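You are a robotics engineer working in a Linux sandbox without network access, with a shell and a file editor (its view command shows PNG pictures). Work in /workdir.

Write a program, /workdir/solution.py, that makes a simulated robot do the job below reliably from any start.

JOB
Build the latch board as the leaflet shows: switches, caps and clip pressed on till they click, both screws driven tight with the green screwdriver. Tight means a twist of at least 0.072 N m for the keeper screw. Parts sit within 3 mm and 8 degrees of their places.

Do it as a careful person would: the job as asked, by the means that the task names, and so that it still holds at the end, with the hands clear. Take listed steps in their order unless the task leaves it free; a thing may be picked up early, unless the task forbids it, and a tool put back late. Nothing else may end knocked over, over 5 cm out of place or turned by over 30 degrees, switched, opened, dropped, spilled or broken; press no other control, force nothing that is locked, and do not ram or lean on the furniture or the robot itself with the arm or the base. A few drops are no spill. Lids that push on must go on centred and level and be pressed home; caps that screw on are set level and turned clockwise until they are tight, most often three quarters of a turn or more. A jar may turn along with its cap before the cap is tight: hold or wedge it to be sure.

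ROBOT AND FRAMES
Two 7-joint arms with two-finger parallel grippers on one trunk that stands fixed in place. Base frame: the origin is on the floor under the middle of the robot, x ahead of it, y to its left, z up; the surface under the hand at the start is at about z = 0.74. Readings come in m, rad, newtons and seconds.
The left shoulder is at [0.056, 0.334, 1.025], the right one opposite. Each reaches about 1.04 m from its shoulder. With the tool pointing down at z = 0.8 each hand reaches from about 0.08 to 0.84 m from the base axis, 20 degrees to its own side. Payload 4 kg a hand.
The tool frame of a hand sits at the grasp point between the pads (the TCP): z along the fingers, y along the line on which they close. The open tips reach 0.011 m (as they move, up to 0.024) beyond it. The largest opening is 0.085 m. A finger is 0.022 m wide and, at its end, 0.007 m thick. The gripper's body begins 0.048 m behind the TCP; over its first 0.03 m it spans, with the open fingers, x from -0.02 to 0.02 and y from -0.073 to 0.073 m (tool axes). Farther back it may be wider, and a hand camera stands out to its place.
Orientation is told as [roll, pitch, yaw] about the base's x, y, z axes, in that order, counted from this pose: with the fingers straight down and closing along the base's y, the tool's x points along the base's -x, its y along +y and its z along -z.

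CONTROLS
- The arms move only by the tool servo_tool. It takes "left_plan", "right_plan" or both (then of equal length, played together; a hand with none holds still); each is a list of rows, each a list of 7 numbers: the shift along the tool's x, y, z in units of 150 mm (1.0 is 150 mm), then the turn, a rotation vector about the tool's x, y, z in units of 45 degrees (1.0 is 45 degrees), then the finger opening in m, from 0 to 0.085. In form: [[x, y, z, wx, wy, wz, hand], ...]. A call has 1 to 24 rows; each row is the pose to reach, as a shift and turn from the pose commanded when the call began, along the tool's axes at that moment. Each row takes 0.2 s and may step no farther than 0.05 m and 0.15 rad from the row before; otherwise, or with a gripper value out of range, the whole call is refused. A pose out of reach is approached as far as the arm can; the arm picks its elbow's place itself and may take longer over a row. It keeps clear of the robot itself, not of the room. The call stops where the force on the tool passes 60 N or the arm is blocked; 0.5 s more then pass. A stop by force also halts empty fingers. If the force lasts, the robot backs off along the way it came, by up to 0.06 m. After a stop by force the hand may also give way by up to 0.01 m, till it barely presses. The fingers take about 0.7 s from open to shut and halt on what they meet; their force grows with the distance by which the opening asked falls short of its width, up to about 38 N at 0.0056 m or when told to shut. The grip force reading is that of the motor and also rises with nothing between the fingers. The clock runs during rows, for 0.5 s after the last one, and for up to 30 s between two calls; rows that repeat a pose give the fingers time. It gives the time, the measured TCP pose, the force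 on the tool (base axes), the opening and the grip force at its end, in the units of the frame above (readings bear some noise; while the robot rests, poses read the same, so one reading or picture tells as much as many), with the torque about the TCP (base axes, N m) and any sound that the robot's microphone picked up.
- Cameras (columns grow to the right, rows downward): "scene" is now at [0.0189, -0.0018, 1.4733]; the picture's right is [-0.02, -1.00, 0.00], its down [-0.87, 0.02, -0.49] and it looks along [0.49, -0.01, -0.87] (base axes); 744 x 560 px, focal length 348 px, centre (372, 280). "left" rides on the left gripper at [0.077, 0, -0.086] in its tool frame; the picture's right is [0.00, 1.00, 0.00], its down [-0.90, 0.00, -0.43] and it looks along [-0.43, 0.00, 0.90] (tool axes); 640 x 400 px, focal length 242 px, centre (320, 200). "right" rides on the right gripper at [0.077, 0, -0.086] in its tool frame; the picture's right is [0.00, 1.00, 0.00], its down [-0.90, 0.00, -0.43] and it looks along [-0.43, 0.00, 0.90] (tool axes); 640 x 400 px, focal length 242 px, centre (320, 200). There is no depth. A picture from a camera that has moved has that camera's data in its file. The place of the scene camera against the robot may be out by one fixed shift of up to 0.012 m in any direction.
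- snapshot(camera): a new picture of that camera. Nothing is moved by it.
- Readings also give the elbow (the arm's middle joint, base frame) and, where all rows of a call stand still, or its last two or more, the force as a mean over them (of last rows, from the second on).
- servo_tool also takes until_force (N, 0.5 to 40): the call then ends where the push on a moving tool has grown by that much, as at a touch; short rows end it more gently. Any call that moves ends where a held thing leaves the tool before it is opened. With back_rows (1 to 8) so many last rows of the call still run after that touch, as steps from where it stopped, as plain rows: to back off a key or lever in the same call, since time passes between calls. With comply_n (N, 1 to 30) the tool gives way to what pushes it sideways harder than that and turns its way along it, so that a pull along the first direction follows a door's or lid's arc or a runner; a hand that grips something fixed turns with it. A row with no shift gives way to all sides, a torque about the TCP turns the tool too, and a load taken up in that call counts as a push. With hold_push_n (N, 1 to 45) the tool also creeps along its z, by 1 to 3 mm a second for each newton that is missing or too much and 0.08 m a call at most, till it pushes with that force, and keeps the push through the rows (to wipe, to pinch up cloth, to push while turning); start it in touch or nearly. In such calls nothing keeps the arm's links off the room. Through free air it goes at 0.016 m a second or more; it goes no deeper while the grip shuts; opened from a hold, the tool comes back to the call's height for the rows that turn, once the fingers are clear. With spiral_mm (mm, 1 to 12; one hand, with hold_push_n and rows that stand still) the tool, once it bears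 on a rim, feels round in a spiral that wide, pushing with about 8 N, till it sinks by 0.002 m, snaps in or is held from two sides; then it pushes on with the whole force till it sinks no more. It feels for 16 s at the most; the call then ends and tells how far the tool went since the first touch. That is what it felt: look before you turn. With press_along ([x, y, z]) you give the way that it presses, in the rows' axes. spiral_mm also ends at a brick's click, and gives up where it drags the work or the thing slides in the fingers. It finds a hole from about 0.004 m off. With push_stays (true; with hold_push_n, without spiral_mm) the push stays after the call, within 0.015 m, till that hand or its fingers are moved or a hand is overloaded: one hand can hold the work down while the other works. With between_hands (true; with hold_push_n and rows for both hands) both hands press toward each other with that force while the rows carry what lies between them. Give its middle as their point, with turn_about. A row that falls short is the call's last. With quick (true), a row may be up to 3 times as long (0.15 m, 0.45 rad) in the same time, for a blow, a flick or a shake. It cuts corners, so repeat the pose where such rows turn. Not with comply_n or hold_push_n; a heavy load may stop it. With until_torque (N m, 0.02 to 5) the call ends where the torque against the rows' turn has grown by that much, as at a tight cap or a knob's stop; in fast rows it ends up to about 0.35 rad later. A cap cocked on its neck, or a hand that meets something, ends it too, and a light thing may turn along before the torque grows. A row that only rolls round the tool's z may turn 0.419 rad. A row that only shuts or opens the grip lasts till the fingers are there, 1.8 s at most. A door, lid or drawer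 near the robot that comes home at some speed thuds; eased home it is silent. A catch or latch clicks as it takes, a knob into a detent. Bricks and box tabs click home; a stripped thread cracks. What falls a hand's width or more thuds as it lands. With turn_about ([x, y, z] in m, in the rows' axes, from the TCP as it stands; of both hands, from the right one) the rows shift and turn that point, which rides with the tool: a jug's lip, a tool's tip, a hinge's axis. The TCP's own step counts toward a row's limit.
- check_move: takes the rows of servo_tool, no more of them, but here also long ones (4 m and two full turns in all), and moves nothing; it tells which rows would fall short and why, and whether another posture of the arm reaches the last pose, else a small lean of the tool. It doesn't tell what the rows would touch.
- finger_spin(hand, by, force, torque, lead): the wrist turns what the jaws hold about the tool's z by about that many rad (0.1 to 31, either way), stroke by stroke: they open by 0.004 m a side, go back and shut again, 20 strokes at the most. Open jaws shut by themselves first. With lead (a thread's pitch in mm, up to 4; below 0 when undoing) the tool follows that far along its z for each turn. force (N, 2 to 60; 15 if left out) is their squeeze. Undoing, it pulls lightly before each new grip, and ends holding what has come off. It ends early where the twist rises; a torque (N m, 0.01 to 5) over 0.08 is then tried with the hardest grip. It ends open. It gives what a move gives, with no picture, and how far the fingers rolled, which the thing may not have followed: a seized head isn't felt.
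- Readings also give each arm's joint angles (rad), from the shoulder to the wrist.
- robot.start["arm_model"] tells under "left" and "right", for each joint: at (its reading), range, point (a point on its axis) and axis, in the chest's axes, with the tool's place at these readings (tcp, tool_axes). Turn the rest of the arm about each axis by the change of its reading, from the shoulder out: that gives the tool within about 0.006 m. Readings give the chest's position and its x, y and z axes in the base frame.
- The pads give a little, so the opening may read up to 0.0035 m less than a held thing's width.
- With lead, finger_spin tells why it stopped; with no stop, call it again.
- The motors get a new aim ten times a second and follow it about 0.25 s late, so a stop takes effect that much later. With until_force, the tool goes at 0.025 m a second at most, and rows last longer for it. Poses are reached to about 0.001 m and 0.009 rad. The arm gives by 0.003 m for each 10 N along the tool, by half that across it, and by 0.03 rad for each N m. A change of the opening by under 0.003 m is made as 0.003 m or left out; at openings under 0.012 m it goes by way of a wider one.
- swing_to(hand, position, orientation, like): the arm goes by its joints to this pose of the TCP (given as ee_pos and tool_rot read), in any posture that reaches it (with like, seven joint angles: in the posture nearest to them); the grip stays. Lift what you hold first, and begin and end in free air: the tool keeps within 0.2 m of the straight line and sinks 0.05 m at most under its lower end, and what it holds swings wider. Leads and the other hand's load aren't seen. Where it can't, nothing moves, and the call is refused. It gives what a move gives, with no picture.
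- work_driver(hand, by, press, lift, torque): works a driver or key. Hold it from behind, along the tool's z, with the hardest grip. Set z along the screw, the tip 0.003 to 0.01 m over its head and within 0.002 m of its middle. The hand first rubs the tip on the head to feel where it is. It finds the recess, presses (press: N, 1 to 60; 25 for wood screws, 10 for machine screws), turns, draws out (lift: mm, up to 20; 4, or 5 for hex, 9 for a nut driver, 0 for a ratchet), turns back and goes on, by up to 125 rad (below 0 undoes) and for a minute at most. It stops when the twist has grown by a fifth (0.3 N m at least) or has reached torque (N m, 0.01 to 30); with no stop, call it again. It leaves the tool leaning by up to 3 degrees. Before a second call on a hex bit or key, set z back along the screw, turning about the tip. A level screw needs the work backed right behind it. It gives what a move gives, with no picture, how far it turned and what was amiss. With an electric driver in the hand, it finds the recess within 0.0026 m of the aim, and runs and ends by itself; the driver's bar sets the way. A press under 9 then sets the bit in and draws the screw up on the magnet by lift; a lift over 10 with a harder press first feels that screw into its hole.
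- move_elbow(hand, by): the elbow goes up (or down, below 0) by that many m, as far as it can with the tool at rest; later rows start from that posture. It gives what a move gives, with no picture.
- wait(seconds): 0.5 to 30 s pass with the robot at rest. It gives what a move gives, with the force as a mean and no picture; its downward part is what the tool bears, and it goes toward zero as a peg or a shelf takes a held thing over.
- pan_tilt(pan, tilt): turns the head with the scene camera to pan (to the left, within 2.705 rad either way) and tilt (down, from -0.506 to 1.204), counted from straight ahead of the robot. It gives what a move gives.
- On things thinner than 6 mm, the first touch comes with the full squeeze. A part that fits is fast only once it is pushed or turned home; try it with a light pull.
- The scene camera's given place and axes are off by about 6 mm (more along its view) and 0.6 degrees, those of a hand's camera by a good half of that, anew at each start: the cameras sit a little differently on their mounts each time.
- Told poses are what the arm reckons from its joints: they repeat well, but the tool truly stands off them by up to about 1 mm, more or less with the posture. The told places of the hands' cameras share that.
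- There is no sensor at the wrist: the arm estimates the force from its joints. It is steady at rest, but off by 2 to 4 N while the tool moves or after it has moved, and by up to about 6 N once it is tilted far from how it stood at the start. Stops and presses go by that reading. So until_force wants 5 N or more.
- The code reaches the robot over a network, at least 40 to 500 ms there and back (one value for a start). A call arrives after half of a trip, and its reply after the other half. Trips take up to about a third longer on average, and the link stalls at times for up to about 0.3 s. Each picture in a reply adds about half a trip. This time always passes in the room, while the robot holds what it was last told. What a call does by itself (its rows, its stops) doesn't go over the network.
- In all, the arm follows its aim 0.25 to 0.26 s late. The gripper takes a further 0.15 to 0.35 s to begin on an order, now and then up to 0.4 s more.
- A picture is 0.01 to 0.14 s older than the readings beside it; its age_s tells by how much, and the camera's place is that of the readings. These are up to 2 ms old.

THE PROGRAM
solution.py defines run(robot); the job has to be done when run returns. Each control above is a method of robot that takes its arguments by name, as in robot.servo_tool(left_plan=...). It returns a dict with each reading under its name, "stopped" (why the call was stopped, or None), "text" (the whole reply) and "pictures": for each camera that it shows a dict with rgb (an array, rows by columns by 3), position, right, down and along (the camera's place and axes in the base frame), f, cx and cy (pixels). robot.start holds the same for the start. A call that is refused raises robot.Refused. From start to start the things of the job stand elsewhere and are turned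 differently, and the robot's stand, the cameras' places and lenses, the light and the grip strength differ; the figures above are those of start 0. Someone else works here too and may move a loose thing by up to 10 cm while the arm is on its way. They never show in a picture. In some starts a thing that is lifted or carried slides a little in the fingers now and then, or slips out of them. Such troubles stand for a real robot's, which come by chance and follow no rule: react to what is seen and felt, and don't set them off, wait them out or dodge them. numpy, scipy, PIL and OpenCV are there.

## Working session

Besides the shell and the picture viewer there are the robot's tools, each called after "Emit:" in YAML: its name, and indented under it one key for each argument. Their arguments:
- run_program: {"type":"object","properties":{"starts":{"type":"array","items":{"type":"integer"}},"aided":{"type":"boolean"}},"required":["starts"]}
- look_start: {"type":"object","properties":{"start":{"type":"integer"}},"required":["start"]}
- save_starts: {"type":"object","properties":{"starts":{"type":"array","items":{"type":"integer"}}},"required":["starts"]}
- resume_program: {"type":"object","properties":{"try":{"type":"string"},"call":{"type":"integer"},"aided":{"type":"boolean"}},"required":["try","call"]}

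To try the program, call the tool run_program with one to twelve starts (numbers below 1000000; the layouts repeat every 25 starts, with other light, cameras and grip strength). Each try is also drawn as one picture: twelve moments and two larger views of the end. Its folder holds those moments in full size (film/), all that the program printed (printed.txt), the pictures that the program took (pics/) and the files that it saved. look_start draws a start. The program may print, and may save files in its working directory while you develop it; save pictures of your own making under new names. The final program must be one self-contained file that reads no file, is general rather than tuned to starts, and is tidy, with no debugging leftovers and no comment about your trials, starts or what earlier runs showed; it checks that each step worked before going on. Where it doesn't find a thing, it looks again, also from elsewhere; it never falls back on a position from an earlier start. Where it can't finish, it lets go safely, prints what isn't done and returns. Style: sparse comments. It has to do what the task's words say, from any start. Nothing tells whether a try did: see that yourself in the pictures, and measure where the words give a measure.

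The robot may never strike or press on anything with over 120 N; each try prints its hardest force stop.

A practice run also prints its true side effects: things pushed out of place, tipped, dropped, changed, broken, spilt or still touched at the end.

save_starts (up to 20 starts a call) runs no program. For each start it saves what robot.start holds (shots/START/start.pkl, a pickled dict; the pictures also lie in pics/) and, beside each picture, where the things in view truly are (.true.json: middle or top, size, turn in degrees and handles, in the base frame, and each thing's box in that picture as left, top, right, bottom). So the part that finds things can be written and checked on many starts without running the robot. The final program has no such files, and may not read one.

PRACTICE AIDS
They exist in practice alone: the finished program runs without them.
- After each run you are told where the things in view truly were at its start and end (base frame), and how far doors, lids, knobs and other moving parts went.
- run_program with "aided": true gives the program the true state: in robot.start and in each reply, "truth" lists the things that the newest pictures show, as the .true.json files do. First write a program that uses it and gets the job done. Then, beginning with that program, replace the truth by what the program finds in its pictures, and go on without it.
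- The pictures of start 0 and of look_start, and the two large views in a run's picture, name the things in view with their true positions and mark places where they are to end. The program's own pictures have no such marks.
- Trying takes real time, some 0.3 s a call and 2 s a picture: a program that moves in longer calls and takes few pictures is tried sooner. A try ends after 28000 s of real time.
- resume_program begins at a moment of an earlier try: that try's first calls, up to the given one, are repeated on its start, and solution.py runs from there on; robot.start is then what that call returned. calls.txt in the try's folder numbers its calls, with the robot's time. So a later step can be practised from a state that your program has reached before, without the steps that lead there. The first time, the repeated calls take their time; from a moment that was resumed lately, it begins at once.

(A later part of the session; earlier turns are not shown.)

```bash
cd /workdir; cat src/30_models.py src/40_arm.py
```

```text
# ---------------------------------------------------------------- the things of the job

def at(x, y, z=0, yaw=0):
    return pose(np.array([x, y, z]) * MM, rot(EZ * yaw * DEG))


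def hole(x, y, r, z):
    return level(oval(x, y, r, 16), z), EZ


def band(x, r):
    loop = np.c_[np.full(24, x), oval(0, 0, r)]
    return [(np.array([a, b]), unit((a + b) * [0, 1, 1])) for a, b in zip(loop, np.roll(loop, -1, 0))]


def board_shape():
    solids = [prism(rect(-104, 104, -46, 50, 4), -4, 0), box(69, 75, -3, 3, 0, 5)]
    marks = []
    for x in (-58, 0, 58):
        solids += [prism(oval(x + s * 11.1, 30 - s * 5.15, 1.25, 16), 0, 6.6) for s in (-1, 1)]
        marks += [(level(rect(x - 16.5 - w, x + 16.5 + w, 19.5 - w, 40.5 + w, 1.5 + w), 0.01), EZ) for w in (-0.7, 0.7)]
    for x in (-94, 94):
        solids.append(prism(oval(x, 30, 6.85), 0, 11))
        marks.append(hole(x, 30, 2.74, 11))
    solids += [prism(oval(x, y, 3), 0, 15) for x, y in POSTS]
    solids += [prism(oval(x, y, 1.4, 16), 0, 4.5) for x in (-53, 7) for y in (-5.8, 5.8)]
    solids += [box(69.2, 98.8, y, y + 3.1, 0, 4) for y in (-38.5, -24.6)]
    solids += [box(x, x + 3.1, -35.4, -24.6, 0, 4) for x in (69.2, 95.7)]
    shape = Shape(solids, marks)
    return shape.only((shape.points[:, 1] < 45 * MM) & (shape.points[:, 2] > -MM))


def bar_shape(beyond=-1):
    shape = Shape([prism(rect(-101, 101, -6.2, 6.2, 2.5), 0, 8)], [hole(x, 0, 2.65, 8) for x in (-94, 94)], 0.5 if beyond > 0 else 1)
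    return shape.only(np.abs(shape.points[:, 0]) * (1.01 - np.abs(shape.along[:, 0]) ** 8) > beyond * MM)


def slide_shape():
    solids = [prism(rect(-66, 66, -8, 8, 2), 0, 9)]
    for x in (-58.6, 51.7):
        barb = np.array([(3.3, -26), (11.3, -19.8), (11.3, -18.3), (3.3, -18.3)]) + [x, 0]
        solids += [box(x - 3.3, x + 3.3, -26, -8, 0, 9), prism(barb, 0, 9)]
    return Shape(solids, [(level(rect(x - 4.1, x + 4.1, -3.3, 3.3), 9), EZ) for x in (-45, 35)])


POSTS = [(-36, 0), (24, 0), (-45, -30), (35, -30)]
BAR_SEAT = at(0, 30, 11)
BOARD = board_shape()
FIXTURE = Shape([box(-129, 129, -61, 61, -10, -4)] + [
    box(*sorted((a * 90, a * 119)), *sorted((b * 35, b * 61)), -4, 3) for a in (-1, 1) for b in (-1, 1)], gap=3)
SWITCH = Shape([prism(rect(-14.6, 14.6, -8.6, 8.6, 1.5), 0, 10), box(-8.9, -6, -11.05, -8.6, 3.5, 6.5),
                box(14.6, 22.5, -4.4, -3.6, 2.8, 7.4), box(14.6, 22.5, 3.6, 4.4, 2.8, 7.4)],
               [hole(-11.1, 5.15, 1.4, 10), hole(11.1, -5.15, 1.4, 10)], 0.5)
LEVER = Shape([prism(oval(0, 0, 8, 32), 0, 8.8), box(-33, 0, -3.5, 3.5, 0, 8.8), box(-33, -26, 3.5, 16, 0, 8.8)],
              [hole(0, 0, 3.35, 8.8)], 0.5)
SLIDE = slide_shape()
CAP = Shape([lathe([(0, 7), (8.8, 7), (10, 5.8)], n=32)], gap=0.5)
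CLIP = Shape([box(-7, 7, -7, 7, 0, 9), box(-7, 7, 3.8, 7, 9, 18), box(-7, 7, -7, -3.8, 9, 18)], gap=0.5)
SPRING = Shape([lathe([(-11, 4.9), (11, 4.9)]).moved(turn(EY, np.pi / 2))], gap=0.5)
BAR, BAR_ENDS = bar_shape(), bar_shape(20)
SCREW = Shape([lathe([(-16, 1.9), (0, 1.9)], n=16), lathe([(0, 4), (3.2, 4), (4.2, 3)])], gap=0.4)
DRIVER = Shape([lathe(profile).moved(turn(EY, np.pi / 2)) for profile in (
    [(-95.5, 4), (-92, 10.1), (-87, 14.6), (-80, 16.2), (-42, 16), (-28, 14.6), (-16, 12.2)],
    [(-16, 12.2), (0, 12.8), (6, 11.6), (9, 5.5)], [(9, 2.8), (103, 2.8), (108, 0.9)])],
    band(-79, 16.3) + band(-18, 12.7) + band(92, 2.9))


# ---------------------------------------------------------------- the gripper (tool axes)

DOWN = np.diag([-1.0, 1.0, -1.0])
CAMERA = pose([0.0766, 0, -0.0861], rot(-0.4445 * EY) @ rot(np.pi / 2 * EZ))
WIDE = 0.085
PAD = 0.011


def tip_depth(opening):
    """How far the fingertips reach beyond the TCP."""
    return np.sqrt(0.0575 ** 2 - (opening / 2 - 0.0057) ** 2) - 0.033


@functools.lru_cache(None)
def gripper_shape(mm):
    y, z = mm / 2 + 0.14, tip_depth(mm * MM) / MM
    solids = [lathe([(-350, 46), (-143, 46)], n=12), lathe([(-143, 38), (-72, 38)], n=12),
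              box(0, 78, -48, 48, -180, -143), box(55, 100, -23, 23, -120, -74), box(-20, 20, -32, 32, -72, -47)]
    for s in (-1, 1):
        for rings in ([(z - 37.5, 11, y, y + 6.5), (z, 11, y, y + 6.5)],
                      [(z - 38, 8, y + 5, y + 19), (z - 12, 7.5, y + 5, y + 14), (z - 3, 6, y + 5, y + 8)],
                      [(-72, 20, 5, y + 12), (z - 50, 19.5, y + 3, y + 19), (z - 38, 15, y + 5, y + 15)],
                      [(-74, 14, 30, 62 + y / 5), (z - 46, 13.5, y + 18, y + 35)]):
            solids.append(Solid([level(rect(-x, x, *sorted((s * a, s * b))), h) for h, x, a, b in rings]))
    return Shape(solids, gap=3)


def gripper(opening):
    return gripper_shape(int(round(np.clip(opening, 0, WIDE) / MM)))


@functools.lru_cache(None)
def gripper_skin(mm):
    """Close points on the fingers' ends, and sparse ones on the rest."""
    solids = gripper_shape(mm).solids
    ends = np.vstack([s.skin(2 * MM) for s in solids[5:7] + solids[9:11]])
    cut = tip_depth(mm * MM) - 0.022
    rest = np.vstack([s.skin(0.008) for s in solids])
    return ends[ends[:, 2] > cut], rest[rest[:, 2] <= cut]


def pad_lines(opening):
    """The edges of the pads that the hand's camera sees."""
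    y, z = opening / MM / 2 + 0.14, tip_depth(opening) / MM
    lines = [((8, 0, 0), (-8, 0, 0)), ((-11, 0, -5), (-11, 0, -36.5)), ((11, 0.6, -3.67), (11, 5.8, -3.67)),
             ((11, 6.42, -4), (11, 6.42, -12)), ((11, 1.4, -4), (11, 1.4, -36.5)), ((11, 2, -37.5), (11, 4.5, -37.5)),
             ((-11, 0.3, -37.5), (-11, 1.5, -37.5))]
    return Lines([(np.array(line) + [0, y, z]) * [1, s, 1] for line in lines for s in (-1, 1)])


def fit_mount(shots):
    """The camera's pose on the hand, from (view, pad lines) pairs taken in the tool's frame."""
    views, shapes = (list(k) for k in zip(*shots))
    eye, across = CAMERA[:3, 3], CAMERA[:3, :3]
    starts = [pose(across @ [a, b, 0] * MM) for a in (-4, 0, 4) for b in (-4, 0, 4)]
    rough = [fit(shapes, T, views, slack(3, 0.01), reaches=(6, 6, 4, 3, 2, 1.5), about=eye) for T in starts]
    T, _ = fit(shapes, max(rough, key=lambda r: r[1])[0], views, slack(3, 0.15), reaches=(2, 1.5, 1.5), about=eye)
    return inv(T) @ CAMERA


# ---------------------------------------------------------------- the arms

TABLE = 0.74
UPPER_ARM, FOREARM, HAND = 0.4208, 0.3143, 0.3105
ELBOW_UP = [-0.2, 0.45, -0.75, 1.45, 0.3, 1.45, 2.55]


class Trouble(Exception):
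    """A step did not work."""


class Dropped(Trouble):
    """What the hand held has left it."""

    def __init__(self, kind, place):
        super().__init__(f"the {kind.name} slipped out")
        self.kind, self.place = kind, np.r_[place[:2], TABLE]


def facing(yaw, pitch=0.0):
    """Fingers down, then pitched toward the camera's side, then turned about the vertical."""
    return rot(EZ * yaw) @ rot(EY * pitch) @ DOWN


def angle_about(a, b, axis):
    return np.arctan2(np.sum(np.cross(a, b) * axis, -1), np.sum(a * b, -1))


def between(A, B, share):
    return pose(A[:3, 3] + share * (B[:3, 3] - A[:3, 3]), A[:3, :3] @ rot(share * rotvec(inv(A) @ B)))


def line(A, B, step=0.04, swing=0.13):
    n = int(np.ceil(max(dist(A[:3, 3], B[:3, 3]) / step, np.linalg.norm(rotvec(inv(A) @ B)) / swing, 1)))
    return [between(A, B, (k + 1) / n) for k in range(n)]


class Link:
    """The robot, with its newest readings and the count of the snaps that it has heard."""

    def __init__(self, robot):
        self.robot, self.readings, self.snaps = robot, dict(robot.start), 0

    def call(self, control, **arguments):
        try:
            reply = getattr(self.robot, control)(**arguments)
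        except self.robot.Refused as refusal:
            raise Trouble(f"{control} was refused: {refusal}")
        self.readings.update(reply)
        self.snaps += "heard: snap" in reply["text"]
        return reply


class Arm:
    """bound: how far to its own side the middle of its elbow or wrist may go."""

    def __init__(self, link, name, scene):
        self.link, self.name, self.side = link, name, 1 if name == "left" else -1
        joints = link.robot.start["arm_model"][name]["point"]
        self.shoulder = np.array(joints[1]) + link.robot.start["chest position"]
        self.bound = table_end(scene, self.side) - 0.12
        self.mount, self.mat, self.grip = CAMERA, None, WIDE
        self.load, self.width = None, 0.0

    def reading(self, key):
        return np.array(self.link.readings[f"{self.name}_{key}"], float)

    @property
    def T(self):
        return pose(self.reading("ee_pos"), Rotation.from_euler("xyz", self.reading("tool_rot")).as_matrix() @ DOWN)

    @property
    def opening(self):
        return float(self.reading("opening"))

    @property
    def twist(self):
        return self.side * self.reading("joint angles")[6]

    @property
    def tangled(self):
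        """Whether its shoulder or its wrist is bent the other way than `posture` takes it to be."""
        joints = self.reading("joint angles")
        return abs(joints[0]) > 1.9 or abs(joints[2]) > 2.2 or joints[5] < 0.1

    @property
    def wields(self):
        """Whether it holds the screwdriver from behind."""
        return bool(self.load and self.load.kind is SCREWDRIVER and self.load.T[2, 0] > 0.9)

    @property
    def swivel(self):
        """How far the elbow is swung outward from its highest place."""
        top, wrist = self.limbs(self.T, 0)
        u, elbow = unit(wrist), self.reading("elbow") - self.shoulder
        return -self.side * angle_about(top - u * (top @ u), elbow, u)

    def limbs(self, T, swivel):
        """The elbow and the wrist, from the shoulder, at a pose of the tool."""
        wrist = T[..., :3, 3] - HAND * T[..., :3, 2] - self.shoulder
        d, u = np.linalg.norm(wrist, axis=-1, keepdims=True), unit(wrist)
        up = unit(EZ - u * u[..., 2:])
        bulge = up * np.cos(swivel) + self.side * np.cross(up, u) * np.sin(swivel)
        part = np.clip((d * d + UPPER_ARM ** 2 - FOREARM ** 2) / (2 * d), 0, UPPER_ARM - 1e-6)
        return u * part + bulge * np.sqrt(UPPER_ARM ** 2 - part ** 2), wrist

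    def posture(self, T):
        """Distance from shoulder to wrist, and the three wrist angles, with the elbow up and a little out."""
        z, (elbow, wrist) = T[..., :3, 2], self.limbs(T, 20 * DEG)
        forearm = unit(wrist - elbow)
        hinge = unit(np.cross(forearm, z))
        return (np.linalg.norm(wrist, axis=-1), angle_about(unit(np.cross(elbow, wrist)), hinge, forearm),
                np.arccos(np.clip(np.sum(forearm * z, -1), -1, 1)), angle_about(-hinge, T[..., :3, 1], z))

    def strain(self, T):
        """How awkward a pose is: 0 is easy, and from 1 on it counts as out of reach."""
        d, roll, bend, twist = self.posture(T)
        outward = self.side * (T[..., 1, 3] - HAND * T[..., 1, 2]) - self.bound
        return np.max([(d - 0.68) / 0.042, (0.33 - d) / 0.05, (np.abs(roll) - 1.5) / 0.6, (0.7 - bend) / 0.25,
                       (bend - 1.6) / 0.3, (np.abs(twist) - 2.4) / 0.6, outward / 0.04 + 1, 0 * d], 0)

    def safe_rows(self, poses):
        """Through how many of these poses the elbow stays within bounds, however it drifts on the way."""
        swivel, last = self.swivel, self.T
        for k, T in enumerate(poses):
            swivel += 0.6 * np.linalg.norm(rotvec(inv(last) @ T)) + dist(last[:3, 3], T[:3, 3])
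            if self.side * (self.shoulder + self.limbs(T, min(swivel, np.pi / 2))[0])[1] > self.bound:
                return k
            last = T
        return len(poses)

    def spare_elbow(self, poses):
        """Raises the elbow if the next poses could take it out of bounds. Gives how many of them to run now."""
        if self.safe_rows(poses) < min(len(poses), 6) and self.swivel > 10 * DEG:
            rise = (self.shoulder + self.limbs(self.T, 0)[0] - self.reading("elbow"))[2]
            self.check_load(self.link.call("move_elbow", hand=self.name, by=float(rise) + 0.005))
        return min(max(self.safe_rows(poses), 2), len(poses))

    def play(self, poses, grip=None, **options):
        """Runs through the poses. Rows count from the commanded pose, for which the measured one stands in."""
        self.grip = self.grip if grip is None else float(np.clip(grip, 0, WIDE))
        start, poses, reply = self.T, list(poses), None
        while poses:
            count = 24 if options else self.spare_elbow(poses[:24])
            steps = [inv(start) @ T for T in poses[:count]]
            rows = [[*map(float, S[:3, 3] / 0.15), *map(float, rotvec(S) / (np.pi / 4)), self.grip] for S in steps]
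            reply = self.servo(rows, **options)
            if reply["stopped"]:
                break
            start, poses = poses[:count][-1], poses[count:]
        return reply

    def servo(self, rows, **options):
        reply = self.link.call("servo_tool", **{f"{self.name}_plan": rows}, **options)
        self.check_load(reply)
        return reply

    def check_load(self, reply):
        if self.load and ("left the tool" in reply["text"] or self.opening < 0.4 * self.width):
            load, self.load = self.load, None
            raise Dropped(load.kind, apply(self.T @ load.T, load.kind.middle))

    def roll(self, angle):
        angles = np.linspace(0, angle, int(np.ceil(abs(angle) / 0.4)) + 1)
        return self.servo([[0, 0, 0, 0, 0, float(a / (np.pi / 4)), self.grip] for a in [*angles, angle]])

    def through(self, *stops, grip=None, rest=0, step=0.04, **options):
        """Goes in straight lines from stop to stop."""
        poses = []
        for A, B in zip((self.T,) + stops, stops):
            poses += line(A, B, step) + [B]
        return self.play(poses[:-1] + poses[-1:] * rest, grip, **options)

    def route(self, start, goal, twist=None):
        """A straight way on which the hand rolls the way that the last joint allows."""
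        za, zb = start[:3, 2], goal[:3, 2]
        tilt = unit(np.cross(za, zb)) * np.arccos(np.clip(za @ zb, -1, 1))
        roll = angle_about(rot(tilt) @ start[:3, 0], goal[:3, 0], zb)

        def way(roll, n):
            return [pose(start[:3, 3] + s * (goal[:3, 3] - start[:3, 3]), rot(s * tilt) @ start[:3, :3] @ rot(s * roll * EZ))
                    for s in np.arange(n + 1) / n]
        twists = np.unwrap(self.posture(np.array(way(roll, 30)))[3])
        twist = twists[0] if twist is None else twist
        roll -= 2 * np.pi * np.round((twists[-1] + twist + wrap(twists[0] - twist) - twists[0]) / (2 * np.pi))
        n = max(dist(start[:3, 3], goal[:3, 3]) / 0.04, np.hypot(roll, np.linalg.norm(tilt)) / 0.14, 1)
        return way(roll, int(np.ceil(n)))[1:]

    def is_at(self, goal, within=0.004, degrees=2.5):
        return dist(self.T[:3, 3], goal[:3, 3]) < within and np.linalg.norm(rotvec(inv(self.T) @ goal)) < degrees * DEG

        return self.play([self.T] * 3, opening)

    def rise(self, by, **options):
        return self.through(shifted(self.T, EZ * by), rest=1, **options)

    def feel_down(self, to, force=6):
        """Sinks slowly toward a pose; tells whether it met something on the way."""
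        return bool(self.through(to, step=2.5 * MM, rest=1, until_force=force)["stopped"])

    def push(self, force, rows=8, **options):
        self.play([self.T] * rows, hold_push_n=force, press_along=[float(k) for k in -self.T[2, :3]], **options)

    def look(self):
        view = View(self.link.call("snapshot", camera=self.name)["pictures"][self.name], self.T @ self.mount)
        for solid in gripper(self.opening).solids[4:]:
            view.paint(solid, self.T, view.blind)
        view.blind = cv2.dilate(view.blind, np.ones((3, 3), np.uint8))
        return view

    def calibrate(self):
        """Finds where the camera sits on the hand, from the pads at several openings."""
        shots = []
        for opening in (0.055, 0.012, 0.03, WIDE):
            self.play([self.T] * 5, opening)
            picture = self.link.call("snapshot", camera=self.name)["pictures"][self.name]
            shots.append((View(picture, CAMERA), pad_lines(self.opening)))
        self.mount = fit_mount(shots)
```

```bash
cd /workdir; cat src/50_kinds.py src/55_seeing.py
```

```text
# ---------------------------------------------------------------- kinds of parts

# Colours as (log red / green, log blue / green), less those of the mat.
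TINTS = {"mat": (0, 0), "plain": (0.16, 0.12), "red": (0.98, 0.02), "orange": (0.66, -0.45), "wood": (0.39, -0.27),
         "yellow": (0.34, -0.84), "blue": (-0.17, 0.55), "green": (-0.45, -0.36)}
UPRIGHT, UPSIDE_DOWN, ON_EDGE, ON_END = np.eye(4), turn(EX, np.pi), turn(EX, -np.pi / 2), turn(EY, np.pi / 2)


class Grip:
    """A way to pinch a part, in mm. lean: how far (degrees) the hand may lean if it is to seat the part from
    this grip; None if the grip only serves to lay the part down another way."""

    def __init__(self, point, axis, width, lean=None):
        self.point, self.axis, self.width, self.lean = np.array(point) * MM, axis, width * MM, lean


class Kind:
    """rests: the ways it can lie, each with the turn after which it looks the same again. It is seated from
    the first of them, and the first `usual` are the likely ones."""

    def __init__(self, name, shape, tint, rests, grips, usual=1):
        self.name, self.shape, self.tint, self.grips, self.usual = name, shape, tint, grips, usual
        self.rests = []
        for T, period in rests:
            corners = apply(T, shape.corners)
            low, high = corners.min(0), corners.max(0)
            self.rests.append((pose(-np.r_[(low + high)[:2] / 2, low[2]]) @ T, period * DEG))
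        self.middle = (shape.corners.min(0) + shape.corners.max(0)) / 2
        self.radius = float(np.linalg.norm(shape.corners - self.middle, axis=1).max())

    def lying(self, rest, x, y, yaw):
        return pose([x, y, TABLE], rot(EZ * yaw)) @ self.rests[rest][0]


def switch_kind(name, tint):
    return Kind(name, SWITCH, tint, [(UPRIGHT, 360), (UPSIDE_DOWN, 360), (ON_EDGE, 360)],
                [Grip((6.5, 0, 5), EY, 17.2, 30), Grip((0, 0, 5), EZ, 10)])


BLACK_SWITCH, GREY_SWITCH = switch_kind("black switch", "plain"), switch_kind("grey switch", "plain")
RED_SWITCH = switch_kind("red switch", "red")
CAM_LEVER = Kind("cam lever", LEVER, "orange", [(UPRIGHT, 360), (UPSIDE_DOWN, 360), (ON_EDGE @ UPSIDE_DOWN, 360)],
                 [Grip((-12.5, 2, 4.4), EX, 41, 25), Grip((0, 0, 4.4), EY, 16), Grip((-14, 0, 4.4), EZ, 8.8)])
LATCH_SLIDE = Kind("latch slide", SLIDE, "plain", [(UPRIGHT, 360), (UPSIDE_DOWN, 360), (ON_EDGE, 360)],
                   [Grip((x, 0, 4.5), EY, 16, 30) for x in (0, -20, 15)] + [Grip((0, 0, 4.5), EZ, 9)])
PUSH_CAP = Kind("cap", CAP, "blue", [(UPRIGHT, 0), (ON_END, 360), (UPSIDE_DOWN, 0)], [Grip((0, 0, 5), EY, 14, 25)])
WIRE_CLIP = Kind("clip", CLIP, "green", [(UPRIGHT, 180), (ON_END, 360), (ON_EDGE, 360), (UPSIDE_DOWN, 180)],
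                 [Grip((0, 0, 9), EX, 14, 25), Grip((0, 0, 9), EY, 14, 25)], usual=3)
RETURN_SPRING = Kind("spring", SPRING, "plain", [(UPRIGHT, 180)], [Grip((0, 0, 0), EY, 9.7, 25)])
KEEPER_BAR = Kind("keeper bar", BAR, "yellow", [(UPRIGHT, 180), (ON_EDGE, 180)],
                  [Grip((x, 0, 4), EY, 12.4, 30) for x in (0, -30, 30)] + [Grip((x, 0, 4), EY, 12.4) for x in (-60, 60)]
                  + [Grip((0, 0, 4), EZ, 8)])
KEEPER_SCREW = Kind("screw", SCREW, "plain", [(turn(EY, 81 * DEG), 360), (UPSIDE_DOWN, 0)], [Grip((0, 0, 2), EY, 8, 7)])
SCREWDRIVER = Kind("screwdriver", DRIVER, "green", [(turn(EY, 4 * DEG), 360)],
                   [Grip((-6, 0, 0), EY, 25, 12), Grip((-6, 0, 7), EY, 25)]
                   + [Grip((x, 0, z), EY, 32) for x in (-50, -70) for z in (0, 7)])
KINDS = (BLACK_SWITCH, RED_SWITCH, GREY_SWITCH, CAM_LEVER, LATCH_SLIDE, PUSH_CAP, WIRE_CLIP, RETURN_SPRING, KEEPER_BAR,
         KEEPER_SCREW, SCREWDRIVER)
SHINY = (KEEPER_SCREW, RETURN_SPRING)
TERMINALS = np.array([(x, y, 6) for x in (18, 20, 22) for y in (-4, 4)]) * MM


# ---------------------------------------------------------------- telling the parts in a picture

BARE, OWN, ALIKE, HIDDEN = range(4)


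def log_colours(view):
    logs = np.log(cv2.GaussianBlur(view.rgb, (0, 0), 0.7) + 3)
    return logs[..., ::2] - logs[..., 1:2], logs.mean(2)


def mat_colour(view, guess=(-0.13, -0.19), radii=(0.2, 0.12, 0.06)):
    colour = log_colours(view)[0][::4, ::4][view.blind[::4, ::4] == 0]
    for radius in radii:
        near = np.linalg.norm(colour - guess, axis=1) < radius
        guess = np.median(colour[near], 0) if near.sum() > 200 else guess
    return guess


def table_end(view, side):
    """How far to this side the mat shows in the head's picture. A wall may stand there."""
    x, y = np.meshgrid(np.arange(0.35, 0.95, 0.01), np.arange(0, 0.85, 0.005))
    uv = view.pixels(np.dstack([x, side * y, np.full(x.shape, TABLE)])).astype(np.float32)
    colour = cv2.remap(log_colours(view)[0], uv[..., 0], uv[..., 1], cv2.INTER_NEAREST)
    mat = np.linalg.norm(colour - np.median(colour[(x < 0.55) & (y < 0.35)], 0), axis=2) < 0.1
    return float(y[(mat & view.shows(uv)).mean(1) > 0.25].max(initial=0.6))


def grown(mask, by=1):
    return cv2.dilate(mask.astype(np.uint8), np.ones((2 * by + 1,) * 2, np.uint8)) > 0


def tinted(view, names):
    return np.isin(view.tint, [list(TINTS).index(name) for name in names.split()])


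def classify(view, mat):
    """Gives the view, for each pixel, `tint` (an index into TINTS), `shade` (log brightness over the mat's),
    `taken` (not the mat), `pale` (a trace of grey), `lime` (green in full light), `green` and `dark`."""
    colour, bright = log_colours(view)
    colour = colour - mat_colour(view, mat, (0.06, 0.05)).astype(np.float32)
    bare = ((np.linalg.norm(colour, axis=2) < 0.07) & (view.blind == 0)).astype(np.float32)
    small = [cv2.GaussianBlur(cv2.resize(k, None, fx=0.125, fy=0.125, interpolation=cv2.INTER_AREA), (0, 0), 2.5)
             for k in (bright * bare, bare)]
    usual = float(np.sum(bright * bare) / max(bare.sum(), 1))
    view.shade = bright - cv2.resize((small[0] + 0.01 * usual) / (small[1] + 0.01), bright.shape[::-1])
    view.tint = np.argmin([np.sum((colour - np.float32(t)) ** 2, 2) for t in TINTS.values()], 0).astype(np.uint8)
    rough = cv2.morphologyEx(bright, cv2.MORPH_GRADIENT, np.ones((3, 3), np.uint8))
    coloured = grown(view.tint > 1, 2)
    view.tint[(view.tint == 0) & ((view.shade < -0.7) | (view.shade > 0.3) | (rough > 0.36))] = 1
    view.taken = (view.tint > 0) & (view.blind == 0)
    view.tint[(view.tint == 1) & coloured] = 0
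    view.pale = (colour @ unit(TINTS["plain"]) > 0.055) & ~coloured
    view.lime = (colour @ unit(TINTS["green"]) > 0.06) & (view.shade > 0.12)
    view.green = (colour @ unit(TINTS["green"]) > 0.15) & (colour[..., 0] < -0.05)
    view.dark = (colour.min(2) > -0.05) & (view.shade < 0)
    return view


def region(view, kind):
    """The pixels that have this kind's colours, with small gaps closed."""
    mask = tinted(view, kind.tint)
    if kind is CAM_LEVER:
        mask |= grown(mask) & tinted(view, "wood")
    if kind in SHINY:
        mask |= view.pale & grown(mask, 3)
    if kind is WIRE_CLIP:
        mask |= view.lime & grown(mask, 20)
    size = max(int(0.0035 * view.f / (view.eye[2] - TABLE)) | 1, 3) if kind in SHINY else 3
    brush = cv2.getStructuringElement(cv2.MORPH_ELLIPSE, (size, size))
    return ndimage.binary_fill_holes(cv2.morphologyEx((mask & (view.blind == 0)).astype(np.uint8), cv2.MORPH_CLOSE, brush))


def overlap(view, shape, T, crop, corner):
    """How well a silhouette matches the blob in a crop with this top left corner, and the silhouette's middle."""
    canvas = np.zeros(crop.shape, np.uint8)
    uv = np.rint((np.clip(view.pixels(apply(T, shape.corners)), -4000, 4000) - corner) * 16).astype(np.int32)
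    for solid in np.split(uv, shape.ends):
        cv2.fillConvexPoly(canvas, cv2.convexHull(solid), 1, cv2.LINE_8, 4)
    m, n = cv2.moments(canvas), np.bincount(crop[canvas > 0], minlength=4)
    share = (n[OWN] + n[ALIKE]) / (n[BARE] + n[ALIKE] + 0.3 * n[HIDDEN] + np.count_nonzero(crop == OWN))
    return share, np.array([m["m10"], m["m01"]]) / max(m["m00"], 1) + corner


def brass_share(view, points):
    uv = view.pixels(points)[None].astype(np.float32)
    brass = grown(tinted(view, "orange wood yellow")).astype(np.float32)
    return float(cv2.remap(brass, uv[..., 0], uv[..., 1], cv2.INTER_NEAREST).mean())


class Part:
    """A loose part as it was seen: how it lies, and how well that fits the picture."""

    def __init__(self, kind, rest, T, score):
        self.kind, self.rest, self.T, self.score = kind, rest, T, score

    @property
    def place(self):
        return apply(self.T, self.kind.middle)

    @property
    def propped(self):
        """Whether it lies on something other than the table."""
        return np.abs(self.T[2] - self.kind.lying(self.rest, 0, 0, 0)[2]) @ [0.1, 0.1, 0.1, 1] > MM


def lengthwise(view, kind, T, others=()):
    """Moves the bar along itself till its ends and holes match, which its long edges leave open."""
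    if kind is not KEEPER_BAR:
        return T
    fits = [fit(BAR_ENDS, T @ at(x, 0), [view], slack([2, 0.3, 0.05], 0.03), T[:3, :3], others, (3, 2, 1.5)) for x in range(-18, 19, 2)]
    P, found = max(fits, key=lambda f: f[1] * min(len(visible_edges(BAR_ENDS, f[0], view, others)) / 30, 1))
    return P if found > 0.35 else T


def match(view, kind, crop, corner, rests):
    """The pose in which a part of this kind explains a blob best."""
    pixels = np.argwhere(crop == OWN)[:, ::-1] + corner
    spot = view.ground(pixels.mean(0), TABLE + 0.005)
    spread_out = view.ground(pixels, spot[2]) - spot
    axis = np.linalg.svd(spread_out, full_matrices=False)[2][0]
    low, high = np.percentile(spread_out @ axis, [0.5, 99.5])
    long = kind.radius > 0.05
    slides = (0, low + kind.radius, high - kind.radius) if long and high - low < 1.9 * kind.radius else (0,)

    def centred(rest, yaw, slide=0):
        T = kind.lying(rest, *spot[:2], yaw)
        T = shifted(T, spot + slide * axis - view.ground(overlap(view, kind.shape, T, crop, corner)[1], spot[2]))
        return overlap(view, kind.shape, T, crop, corner)[0], rest, yaw, T
    tried = []
    for rest, slide in itertools.product(rests, slides):
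        yaws = np.arange(0, max(kind.rests[rest][1], 1e-3), np.pi if long else 12 * DEG) + np.arctan2(axis[1], axis[0])
        row = [centred(rest, yaw, slide) for yaw in yaws]
        tried += [r for k, r in enumerate(row) if len(row) < 3 or r[0] >= max(row[k - 1][0], row[(k + 1) % len(row)][0])]
    tried.sort(key=lambda r: -r[0])
    best, shade = None, np.median(view.shade[pixels[:, 1], pixels[:, 0]])
    for share, rest, yaw, T in (r for r in tried[:5] if r[0] > max(0.4, tried[0][0] - 0.15)):
        if kind in SHINY:
            share, _, _, T = max((centred(rest, yaw + a * DEG) for a in range(-8, 9, 2)), key=lambda r: r[0])
            score = share + (0.15 if kind is RETURN_SPRING else 0.08)
        else:
            T, found = fit(kind.shape, T, [view], slack([3, 3, 0.01], [0.01, 0.01, 5]), reaches=(4, 3, 2, 1.5))
            score = 0.6 * overlap(view, kind.shape, T, crop, corner)[0] + 0.6 * found
        if kind.shape is SWITCH:
            score += 0.2 * brass_share(view, apply(T, TERMINALS)) - 0.1
        if kind in (BLACK_SWITCH, GREY_SWITCH):
            score -= np.clip((shade + 0.3) * (1 if kind is BLACK_SWITCH else -1), 0, 0.3)
        score -= 0.05 * (rest >= kind.usual)
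        if best is None or score > best.score:
            best = Part(kind, rest, T, score)
    return best


def sightings(view, kind, hidden, near=None, within=1.0, any_rest=False):
    """The blobs in a view that look like a part of this kind, the best first."""
    hidden = np.pad(hidden[2:-2, 2:-2] | (view.blind[2:-2, 2:-2] > 0), 2, constant_values=True)
    labels, _ = ndimage.label(region(view, kind) & ~hidden, np.ones((3, 3)))
    coded = np.pad(np.where(hidden, HIDDEN, ALIKE * (labels > 0)).astype(np.uint8), 400, constant_values=HIDDEN)
    found = []
    for label, (rows, columns) in enumerate(ndimage.find_objects(labels), 1):
        pixels = np.argwhere(labels[rows, columns] == label)[:, ::-1] + [columns.start, rows.start]
        spot = view.ground(pixels.mean(0), TABLE + 0.005)
        if len(pixels) < 12 or near is not None and dist(spot[:2], near[:2]) > within or dist(spot, view.eye) > 0.5:
            continue
        span = cv2.minEnclosingCircle(view.ground(pixels, spot[2])[:, :2].astype(np.float32) / MM)[1] * MM
        cut = not all(view.shows(pixels + d).all() for d in ((0, 2), (0, -2), (2, 0), (-2, 0)))
        if cut and kind.radius < 0.05 or not 0.5 * kind.radius < span < 1.2 * kind.radius + 0.003:
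            continue
        uv = view.pixels(apply(kind.lying(0, *spot[:2], 0), kind.shape.corners))
        margin = int(min(0.6 * np.ptp(uv, axis=0).max() + 3, 400))
        corner, end = pixels.min(0) - margin, pixels.max(0) + margin
        crop = coded[corner[1] + 400:end[1] + 401, corner[0] + 400:end[0] + 401].copy()
        crop[tuple((pixels - corner).T[::-1])] = OWN
        seen = match(view, kind, crop, corner, range(len(kind.rests) if any_rest else kind.usual))
        found += [seen] if seen else []
    return sorted(found, key=lambda s: -s.score)


def driver_sightings(view, hidden):
    """The screwdriver, told by its two green ends with the dark grip between them. It may lie on other things."""
    green = ndimage.binary_opening(view.green & ~hidden & (view.blind == 0))
    labels, count = ndimage.label(grown(green, 2))
    blobs = sorted((np.argwhere(green & (labels == k + 1))[:, ::-1] for k in range(count)), key=len)[-6:]
    found = []
    for ends in itertools.permutations([blob.mean(0) for blob in blobs], 2):
        back, front = view.ground(ends, TABLE + 0.022)
        u, v = np.rint(np.linspace(*ends, 20)[4:-4]).astype(int).T
        if 0.06 < dist(back, front) < 0.125 and view.dark[v, u].mean() > 0.6:
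            for lift in (0, 0.012, 0.027):
                back, front = view.ground(ends, TABLE + 0.02 + lift)
                T = SCREWDRIVER.lying(0, 0, 0, np.arctan2(*(front - back)[1::-1]))
                T = shifted(T, np.r_[((back + front) / 2 - apply(T, -45 * MM * EX))[:2], lift])
                part = track(view, Part(SCREWDRIVER, 0, T, 0))
                part.score -= 0.05 * (lift > 0)
                found.append(part)
    return sorted(found, key=lambda s: -s.score)[:1]


def track(view, part):
    """Finds a part by its edges alone, if it lies about as it was last seen."""
    starts = [shifted(part.T, np.array([x, y, 0]) * MM) for x, y in oval(0, 0, 3, 5)]
    freedom, axes = slack([3, 3, 0.01], [0.01, 0.01, 5]), np.eye(3)
    if part.kind is SCREWDRIVER:
        starts += [shifted(part.T, unit(part.T[:3, 0] * [1, 1, 0]) * x * MM) for x in (-12, -7, 7, 12)]
        if part.propped:
            freedom, axes = slack(3, [0.01, 3, 5]), part.T[:3, :3]
    T, found = max((fit(part.kind.shape, T, [view], freedom, axes, reaches=(6, 4, 3, 2, 1.5)) for T in starts),
                   key=lambda f: f[1])
    return Part(part.kind, part.rest, T, 0.6 * (found + colour_share(view, part.kind, T)))


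def colour_share(view, kind, T):
    """How much of a part in this pose would show in its own colours."""
    if kind is not SCREWDRIVER:
        body = (view.cover(kind.shape, T) > 0) & (view.blind == 0)
        return np.count_nonzero(region(view, kind)[body]) / (body.sum() + 20)
    eye, hits = unit(apply(inv(T), view.eye) * [0, 1, 1]), []
    for x0, x1, r, mask in ((-89, -83, 13, view.green), (-72, -24, 15, view.dark), (-13, 3, 12, view.green)):
        uv = view.pixels(apply(T, np.array([x * EX + r * rot(EX * a) @ eye for x in np.linspace(x0, x1, 4) for a in (-0.7, 0, 0.7)]) * MM))
        hits += list(mask[tuple(np.rint(uv[view.shows(uv)]).astype(int).T[::-1])])
    return sum(hits) / (len(hits) + 1)


def looks_like(view, kind, T):
    """Whether what shows at this pose on the board has the part's colour, its shade or its glitter."""
    cover = view.cover(kind.shape, T) > 0
    body, ring = (mask & (view.blind == 0) for mask in (~grown(~cover, 2), grown(cover, 8) & ~cover))
    if not body.any():
        return False
    if kind in SHINY:
        return np.median(np.linalg.norm(np.dstack(view.slopes)[body], axis=1) / (view.rgb[body].mean(1) + 10)) > 0.14
    dark = np.median(view.shade[body]) < np.percentile(view.shade[ring], 75) - 0.17
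    return dark if kind.tint == "plain" else region(view, kind)[body].mean() > 0.4 or dark and kind is WIRE_CLIP
```

```bash
cd /workdir; cat src/60_bench.py src/65_plan.py
```

```text
# ---------------------------------------------------------------- the bench

CORNER, CELL, CELLS = np.array([0.24, -0.75]), 0.003, (260, 500)
CREDIBLE = 0.66


class Relief:
    """The height of whatever stands on the table, mm by mm."""

    def __init__(self, heights, things):
        self.fine = cv2.resize(heights, None, fx=CELL / MM, fy=CELL / MM, interpolation=cv2.INTER_NEAREST)
        solids = [(apply(T, solid.corners), margin) for shape, T, margin in things for solid in shape.solids]
        for corners, margin in solids:
            hull = cv2.convexHull(np.stack(self.index(corners)[::-1], 1).astype(np.int32))
            u, v, w, h = np.array(cv2.boundingRect(hull)) + [-4, -4, 8, 8]
            patch = self.fine[max(v, 0):v + h, max(u, 0):u + w]
            mask = cv2.fillConvexPoly(np.zeros(patch.shape, np.uint8), hull - [max(u, 0), max(v, 0)], 1)
            np.maximum(patch, corners[:, 2].max() * grown(mask, margin), out=patch)
        self.coarse = cv2.dilate(self.fine, np.ones((9, 9), np.uint8)) + 2 * MM

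    def index(self, points):
        index = ((points[..., :2] - CORNER + CELL / 2) / MM).astype(int)
        return tuple(np.clip(index[..., k], 0, n - 1) for k, n in enumerate(self.fine.shape))

    def room(self, T, opening, load=None):
        """How far the hand, with the points of its load, may sink from this pose."""
        ends, rest = gripper_skin(int(round(min(opening, WIDE) / MM)))
        ends, rest = apply(T, ends), apply(T, rest if load is None else np.vstack([rest, load]))
        return min((ends[:, 2] - self.fine[self.index(ends)]).min(), (rest[:, 2] - self.coarse[self.index(rest)]).min())


class Bench:
    """What is known of the table: the board, the loose and the seated parts, and what else is in the way."""

    def __init__(self):
        self.cells = np.dstack([*(np.indices(CELLS) * CELL + CORNER[:, None, None]), np.full(CELLS, TABLE)])
        self.board, self.fixture, self.tape = None, None, -1.0
        self.loose, self.seated, self.failed = [], [], []
        self.big = self.clutter = np.zeros(CELLS, bool)
        self.heights = np.full(CELLS, TABLE, np.float32)

    def cell(self, points):
        index = np.rint((points[..., :2] - CORNER) / CELL).astype(int)
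        return tuple(np.clip(index[..., k], 0, n - 1) for k, n in enumerate(CELLS))

    def footprint(self, shape, T, margin):
        mask = np.zeros(CELLS, np.uint8)
        for solid in shape.solids:
            cv2.fillConvexPoly(mask, cv2.convexHull(np.stack(self.cell(apply(T, solid.corners))[::-1], 1).astype(np.int32)), 1)
        return grown(mask, margin)

    def chart(self, views, tumbled=()):
        """Takes stock of the table from views all over it."""
        seen, bare, yellow = (np.zeros(CELLS, bool) for _ in range(3))
        for view in views:
            uv = view.pixels(self.cells)
            shown = view.shows(uv) & (np.linalg.norm(self.cells - view.eye, axis=2) < 0.45)
            u, v = np.rint(uv[shown]).astype(int).T
            seen |= shown
            bare[shown] |= ~view.taken[v, u]
            yellow[shown] |= tinted(view, "yellow")[v, u]
        taken, yellow = seen & ~bare, yellow & ~bare
        bulky = ndimage.binary_opening(ndimage.binary_fill_holes(taken & ~grown(yellow)), np.ones((17, 17)))
        if self.board is None:
            self.find_board(views, bulky)
            self.find_bounds(bulky, yellow)
        taken &= np.abs(apply(inv(self.fixture), self.cells)[..., 0] - self.tape) > 0.014
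        self.clutter, self.loose = taken & ~self.footprint(FIXTURE, self.fixture, 3) & ~grown(self.big, 2), []
        self.take_in([part for view in views for kind in KINDS for part in self.spot(view, kind, any_rest=kind in tumbled)])

    def find_bounds(self, bulky, yellow):
        """Notes the tape, the leaflet's stand and other big things."""
        local = apply(inv(self.fixture), self.cells)
        counts, edges = np.histogram(local[yellow][:, 0], np.arange(-0.8, -0.2, CELL))
        if counts.max() * CELL > 0.25:
            self.tape = float(np.mean(edges[:-1][counts > counts.max() / 2])) + CELL / 2
        behind = np.cumsum(np.maximum.accumulate(bulky & (local[..., 1] > 0.11), 0), 0)
        self.big = (bulky & ~self.footprint(FIXTURE, self.fixture, 3)) | (behind > 0)
        stand = np.minimum(2.1 * CELL * ndimage.maximum_filter(behind, 5), 0.3)
        self.heights = np.float32(TABLE + np.maximum(stand, 0.045 * (self.big & (behind == 0))))

    def find_board(self, views, bulky):
        labels, count = ndimage.label(bulky)
        fits = []
        for label in range(1, count + 1):
            centre, size, angle = cv2.minAreaRect(self.cells[labels == label][:, :2].astype(np.float32) / MM)
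            if abs(max(size) - 258) + abs(min(size) - 122) < 60:
                start = at(*centre, TABLE / MM + 10, angle + 90 * (size[0] < size[1]))
                near = sorted(views, key=lambda v: dist(v.ground(v.centre, TABLE), start[:3, 3]))[:4]
                for half in (0, np.pi):
                    T, _ = fit(FIXTURE, start @ turn(EZ, half), near, slack([4, 4, 0.1], [0.01, 0.01, 2]))
                    fits.append(fit(BOARD, T, near, slack([3, 3, 0.3], [0.02, 0.02, 1])) + (T,))
        if not any(found > 0.3 for _, found, _ in fits):
            raise Trouble("the board was not found")
        self.board, _, self.fixture = max(fits, key=lambda f: f[1])

    def spot(self, view, kind, near=None, within=1.0, any_rest=False):
        """The loose parts of this kind that a view shows on this side of the tape."""
        if not hasattr(view, "table"):
            view.table = view.ground(np.dstack(np.indices(view.blind.shape)[::-1]), TABLE)
            covers = [view.cover(shape, T) for shape, T, _ in self.mounted()]
            view.hidden = grown(np.any(covers + [self.big[self.cell(view.table)]], 0))
        hidden = view.hidden
        if kind is KEEPER_BAR:
            hidden = hidden | (np.abs(apply(inv(self.fixture), view.table)[..., 0] - self.tape) < 0.011)
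        if kind is SCREWDRIVER:
            parts = driver_sightings(view, self.big[self.cell(view.table)])
        else:
            parts = sightings(view, kind, hidden, near, within, any_rest)
        return [p for p in parts if p.score > CREDIBLE and self.ours(p.place)]

    def take_in(self, parts):
        """Notes the best reading of each thing seen, in place of what was thought to lie there."""
        kept = []
        for part in sorted(parts, key=lambda p: -p.score - p.kind.radius):
            if not any(self.clash(part, other) for other in kept):
                kept.append(part)
                self.clutter = self.clutter & ~self.footprint(part.kind.shape, part.T, 3)
        self.loose = [old for old in self.loose if not any(self.clash(old, part) for part in kept)] + kept

    def forget(self, part):
        """Counts what was taken for a part as clutter."""
        self.loose.remove(part)
        self.clutter = self.clutter | self.footprint(part.kind.shape, part.T, 0)

    @staticmethod
    def clash(a, b):
        return dist(a.place, b.place) < (0.6 * a.kind.radius + 0.002 if a.kind is b.kind else 0.007) or any(
            q.kind.shape.depth(apply(inv(q.T), p.place)) > -MM for p, q in ((a, b), (b, a)))

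    def unexplained(self, kind):
        """Where things lie that no view has made out, those nearest in size to this kind first."""
        labels, count = ndimage.label(self.clutter, np.ones((3, 3)))
        spots = [self.cells[labels == label] for label in range(1, count + 1)]
        spots = [s for s in spots if len(s) > 1 and self.ours(s.mean(0)) and 0.3 < s[0, 0] < 0.92 and s[0, 1] > -0.55]
        return [s.mean(0) for s in sorted(spots, key=lambda s: abs(np.log(dist(s.min(0), s.max(0)) / (2 * kind.radius))))]

    def ours(self, place):
        return apply(inv(self.fixture), place)[0] > self.tape - 0.035

    def mounted(self):
        return [(FIXTURE, self.fixture, 1), (BOARD, self.board, 0)] + [
            (shape, self.board @ local, 0) for shape, local in self.seated]

    def relief(self, without=None):
        clutter = grown(ndimage.binary_opening(self.clutter, np.ones((2, 2))), 0)
        return Relief(np.maximum(self.heights, np.float32(TABLE + 0.02) * clutter),
                      self.mounted() + [(p.kind.shape, p.T, 2) for p in self.loose if p is not without])

    def free_spot(self, kind, without=None):
        """A place within easy reach of both arms with room all round it."""
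        taken = self.relief(without).fine[1::3, 1::3] > TABLE + MM
        room = np.minimum(ndimage.distance_transform_edt(~taken) * CELL, kind.radius + 0.06)
        x, y = self.cells[..., 0], self.cells[..., 1]
        merit = room - 0.1 * np.hypot(1.5 * (x - 0.47), y) - (x < 0.34)
        return self.cells[np.unravel_index(np.argmax(merit), CELLS)]


# ---------------------------------------------------------------- choosing grasps

CLEAR = 0.8 * MM
RELEASE = 6 * MM
SEAT = -1
RELAY_COST = 3.0


@functools.lru_cache(None)
def faces(kind, grip):
    """Points (from the grip's own) where both pads can bear, and points where the part is too wide for them."""
    grid = (np.indices((41, 41)).reshape(2, -1).T - 20) * MM @ np.array([e for e in (EX, EY, EZ) if not e @ grip.axis])

    def inside(reach):
        return [kind.shape.depth(grip.point + grid + s * reach * grip.axis) > 0 for s in (1, -1)]
    return grid[np.all(inside(grip.width / 2 - 0.6 * MM), 0)], grid[np.any(inside(grip.width / 2 + MM), 0)]


def bite(kind, grip, R, floors):
    """The tool's pose on the part with the most pad on it and the tips clear of the floors, and that area."""
    x, z, side = R[:, 0], R[:, 2], np.arange(-8, 8.1, 0.5) * MM
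    deep = np.min([(apply(F, grip.point)[2] - CLEAR - PAD * abs(F[2, :3] @ x) - side * (F[2, :3] @ x)) / -(F[2, :3] @ z)
                   for F in floors] + [np.full(len(side), 0.012)], 0)
    bearing, wide = (np.minimum(PAD - np.abs(points @ x + side[:, None]), deep[:, None] - points @ z)
                     for points in faces(kind, grip))
    area = np.clip(bearing / (3 * MM), 0, 1).sum(1) * np.all(wide < -1.5 * MM, 1)
    k = np.argmax(area * (1 - 15 * np.abs(side)))
    return pose(grip.point - side[k] * x + (deep[k] - tip_depth(grip.width)) * z, R), area[k]


@functools.lru_cache(None)
def grasps(kind, source, target):
    """The grasps that can take a part from one rest to another or to its seat: grips, tool poses and costs."""
    standing = pose([0, 0, 4 * MM]) if kind is KEEPER_SCREW else kind.rests[0][0]
    floors = kind.rests[source][0], standing if target == SEAT else kind.rests[target][0]
    found = []
    for grip, sign, angle in itertools.product(kind.grips, (1, -1), np.arange(0, 360, 5) * DEG):
        y = sign * grip.axis
        z = rot(y * angle) @ (EX if grip.axis is EZ else -EZ)
        leans = np.array([np.arccos(np.clip(-F[2, :3] @ z, -1, 1)) / DEG for F in floors])
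        limits = (grip.lean or -1, 80 if kind is KEEPER_SCREW else grip.lean or -1) if target == SEAT else (60, 60)
        R = np.c_[np.cross(y, z), y, z]
        if kind is SCREWDRIVER and target == SEAT and R[0, 0] < 0:
            continue
        if np.all(leans < np.add(limits, 0.1)) and all(abs(F[2, :3] @ y) < 0.01 for F in floors):
            G, area = bite(kind, grip, R, floors)
            share = area / np.count_nonzero(np.abs(faces(kind, grip)[0] @ R[:, 0]) < PAD)
            if share > 0.12:
                found.append((grip, G, 0.4 * (leans[0] / 30) ** 2 + 0.6 * (1 - share) + 8 * dist(grip.point, kind.middle)))
    return [f[0] for f in found], np.reshape([f[1] for f in found], (-1, 4, 4)), np.array([f[2] for f in found])


def turned(T, about, period):
    """A pose and those that look the same when it is turned about the vertical."""
    return np.array([pose(about, rot(EZ * a)) @ pose(-about) @ T for a in np.arange(0, 359 * DEG, period or 15 * DEG)])


def effort(arms, places, G):
    """What each grasp costs each arm at each place of the part: [place, arm, grasp]."""
    strain = np.stack([arm.strain(places[:, None] @ G) for arm in arms], 1)
    return np.where(strain < 1, 1.2 * strain ** 2, np.inf)


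def tipped(T, roll, opening):
    """The tool tipped sideways about its fingertips, for more reach, with the lower finger as high as before."""
    tips = pose([0, 0, tip_depth(opening)])
    return pose(EZ * abs(np.sin(roll)) * (opening / 2 + 0.0065)) @ T @ tips @ turn(EX, roll) @ inv(tips)


class Transfer:
    """One pick and place: the part goes from `start` to `goal`, where it lies in `rest`. G is the grasp."""

    def __init__(self, arm, grip, G, opening, roll, start, goal, rest):
        self.arm, self.grip, self.G, self.opening, self.roll = arm, grip, G, opening, roll
        self.start, self.goal, self.rest = start, goal, rest

    @property
    def tool(self):
        return tipped(self.start @ self.G, self.roll, self.opening)


def likeness(tools, others):
    """To how many of the other poses each of these is near."""
    return sum(np.exp(-np.sum(((tools - T) * [4, 4, 4, 30]) ** 2, (-1, -2)) / 2) for T in others)


def plan(bench, arms, part, seats, last=None):
    """The first transfer on the easiest way to one of the seats, by way of a free spot if need be.

    last: the arm that has to make the last transfer.
    """
    kind, relief, spot = part.kind, bench.relief(part), bench.free_spot(part.kind, part)
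    places = {r: np.array([kind.lying(r, *spot[:2], a) for a in np.arange(0, 360, 15) * DEG]) for r in range(len(kind.rests))}
    places[SEAT] = np.array(seats)
    starts = turned(part.T, part.place, kind.rests[part.rest][1])

    @functools.lru_cache(None)
    def arrival(source, target):
        grips, G, cost = grasps(kind, source, target)
        cost = effort(arms, places[target], G) + cost
        if target == SEAT:
            cost[:, [last not in (None, arm) for arm in arms]] = np.inf
            if kind is KEEPER_SCREW:  # from beyond the bar's end, where the hand stays clear of the bar
                inward = unit(apply(bench.board, BAR_SEAT[:3, 3]) - seats[0][:3, 3])
                cost += np.where((places[SEAT][:, None, None] @ G)[..., :3, 2] @ inward > 0.6, 0, np.inf)
            for p, g in np.argwhere(np.isfinite(cost).any(1)):
                if relief.room(places[SEAT][p] @ G[g], grips[g].width + RELEASE) < -0.6 * MM:
                    cost[p, :, g] = np.inf
        return cost
    pairs = [(a, b) for a in places for b in places if a != SEAT and (b != SEAT or a == 0) and len(grasps(kind, a, b)[0])]
    steps = {(a, b): (effort(arms, places[a], grasps(kind, a, b)[1])[:, None] + arrival(a, b)).min((2, 3)) for a, b in pairs}
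    left = {r: np.full(len(places[r]), 0 if r == SEAT else np.inf) for r in places}
    for a, b in pairs * 4:
        left[a] = np.minimum(left[a], RELAY_COST + (steps[a, b] + left[b]).min(1))
    options = []
    for target, roll in itertools.product([b for a, b in pairs if a == part.rest], (0, 6, -6, 12, -12)):
        if not roll or target == part.rest and kind not in SHINY:
            onward = arrival(part.rest, target) + left[target][:, None, None]
            G = tipped(grasps(kind, part.rest, target)[1], roll * DEG, 0)
            first = effort(arms, starts, G) + onward.min(0) + abs(roll) / 6
            first += 1.5 * likeness(starts[:, None, None] @ G, bench.failed)
            options += [(first[s, k, g] + extra, target, roll * DEG, s, k, g, gap * MM, onward[:, k, g])
                        for s, k, g in np.argwhere(np.isfinite(first))
                        for gap, extra in ((12, abs(roll)), (8, 0.3), (5, 1))]
    for cost, target, roll, s, k, g, gap, onward in sorted(options, key=lambda o: o[0]):
        grip, G = (v[g] for v in grasps(kind, part.rest, target)[:2])
        transfer = Transfer(arms[k], grip, G, grip.width + gap, roll, starts[s], None, target)
        if min(relief.room(transfer.tool, grip.width + w) for w in (gap, 0)) > -MM:
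            for p in np.argsort(onward)[:4]:
                if np.isfinite(onward[p]) and relief.room(places[target][p] @ G, grip.width + RELEASE) > -0.6 * MM:
                    transfer.goal = places[target][p]
                    return transfer
    return None


def plan_shove(bench, arms, part, seats):
    """A stroke of the shut fingers that frees a hemmed-in part: the arm and its poses."""
    relief, corners = bench.relief(part), apply(part.T, part.kind.shape.points)
    tips = np.vstack([gripper(0).solids[k].rings[-1] for k in (5, 9)])
    options = []
    for heading, length in itertools.product(np.arange(0, 360, 15) * DEG, (0.025, 0.045)):
        way = rot(EZ * heading) @ EX
        under = [np.mean(relief.fine[relief.index(corners + d * way)] > TABLE + MM) for d in np.arange(0, length + 0.011, 0.005)]
        if under[-1] > 0 or np.diff(under).max() > 0.02:
            continue
        behind = part.place + way * (((corners - part.place) @ way).min() - 3 * MM)
        for arm, quarter, pitch in itertools.product(arms, range(4), (0, -15, 15, -30, 30)):
            R = facing(heading + quarter * np.pi / 2, pitch * DEG)
            ends = tips @ R.T
            low = ends[ends[:, 2] < ends[:, 2].min() + 4 * MM]
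            start = pose(behind - low.mean(0) - way * ((low - low.mean(0)) @ way).max(), R)
            if arm.strain(start) < 0.9:
                poses = [shifted(start, d * way) for d in np.arange(0, length + 0.004, 0.005)]
                poses = [shifted(T, EZ * (MM - relief.room(T, 0))) for T in poses]
                poses[0][2, 3] = max(T[2, 3] for T in poses[:2])
                hold = corners[:, 2].max() - max(T[2, 3] for T in poses) - ends[:, 2].min()
                if hold > 1.5 * MM:
                    options.append((-min(hold, 0.006) / 0.003 + 20 * length + abs(pitch) / 60, heading, length, arm, poses))
    tried = set()
    for _, heading, length, arm, poses in sorted(options, key=lambda o: o[0]):
        if (heading, length) not in tried:
            tried.add((heading, length))
            T, part.T = part.T, shifted(part.T, rot(EZ * heading) @ EX * length)
            if plan(bench, arms, part, seats):
                return arm, poses
            part.T = T
    return None
```

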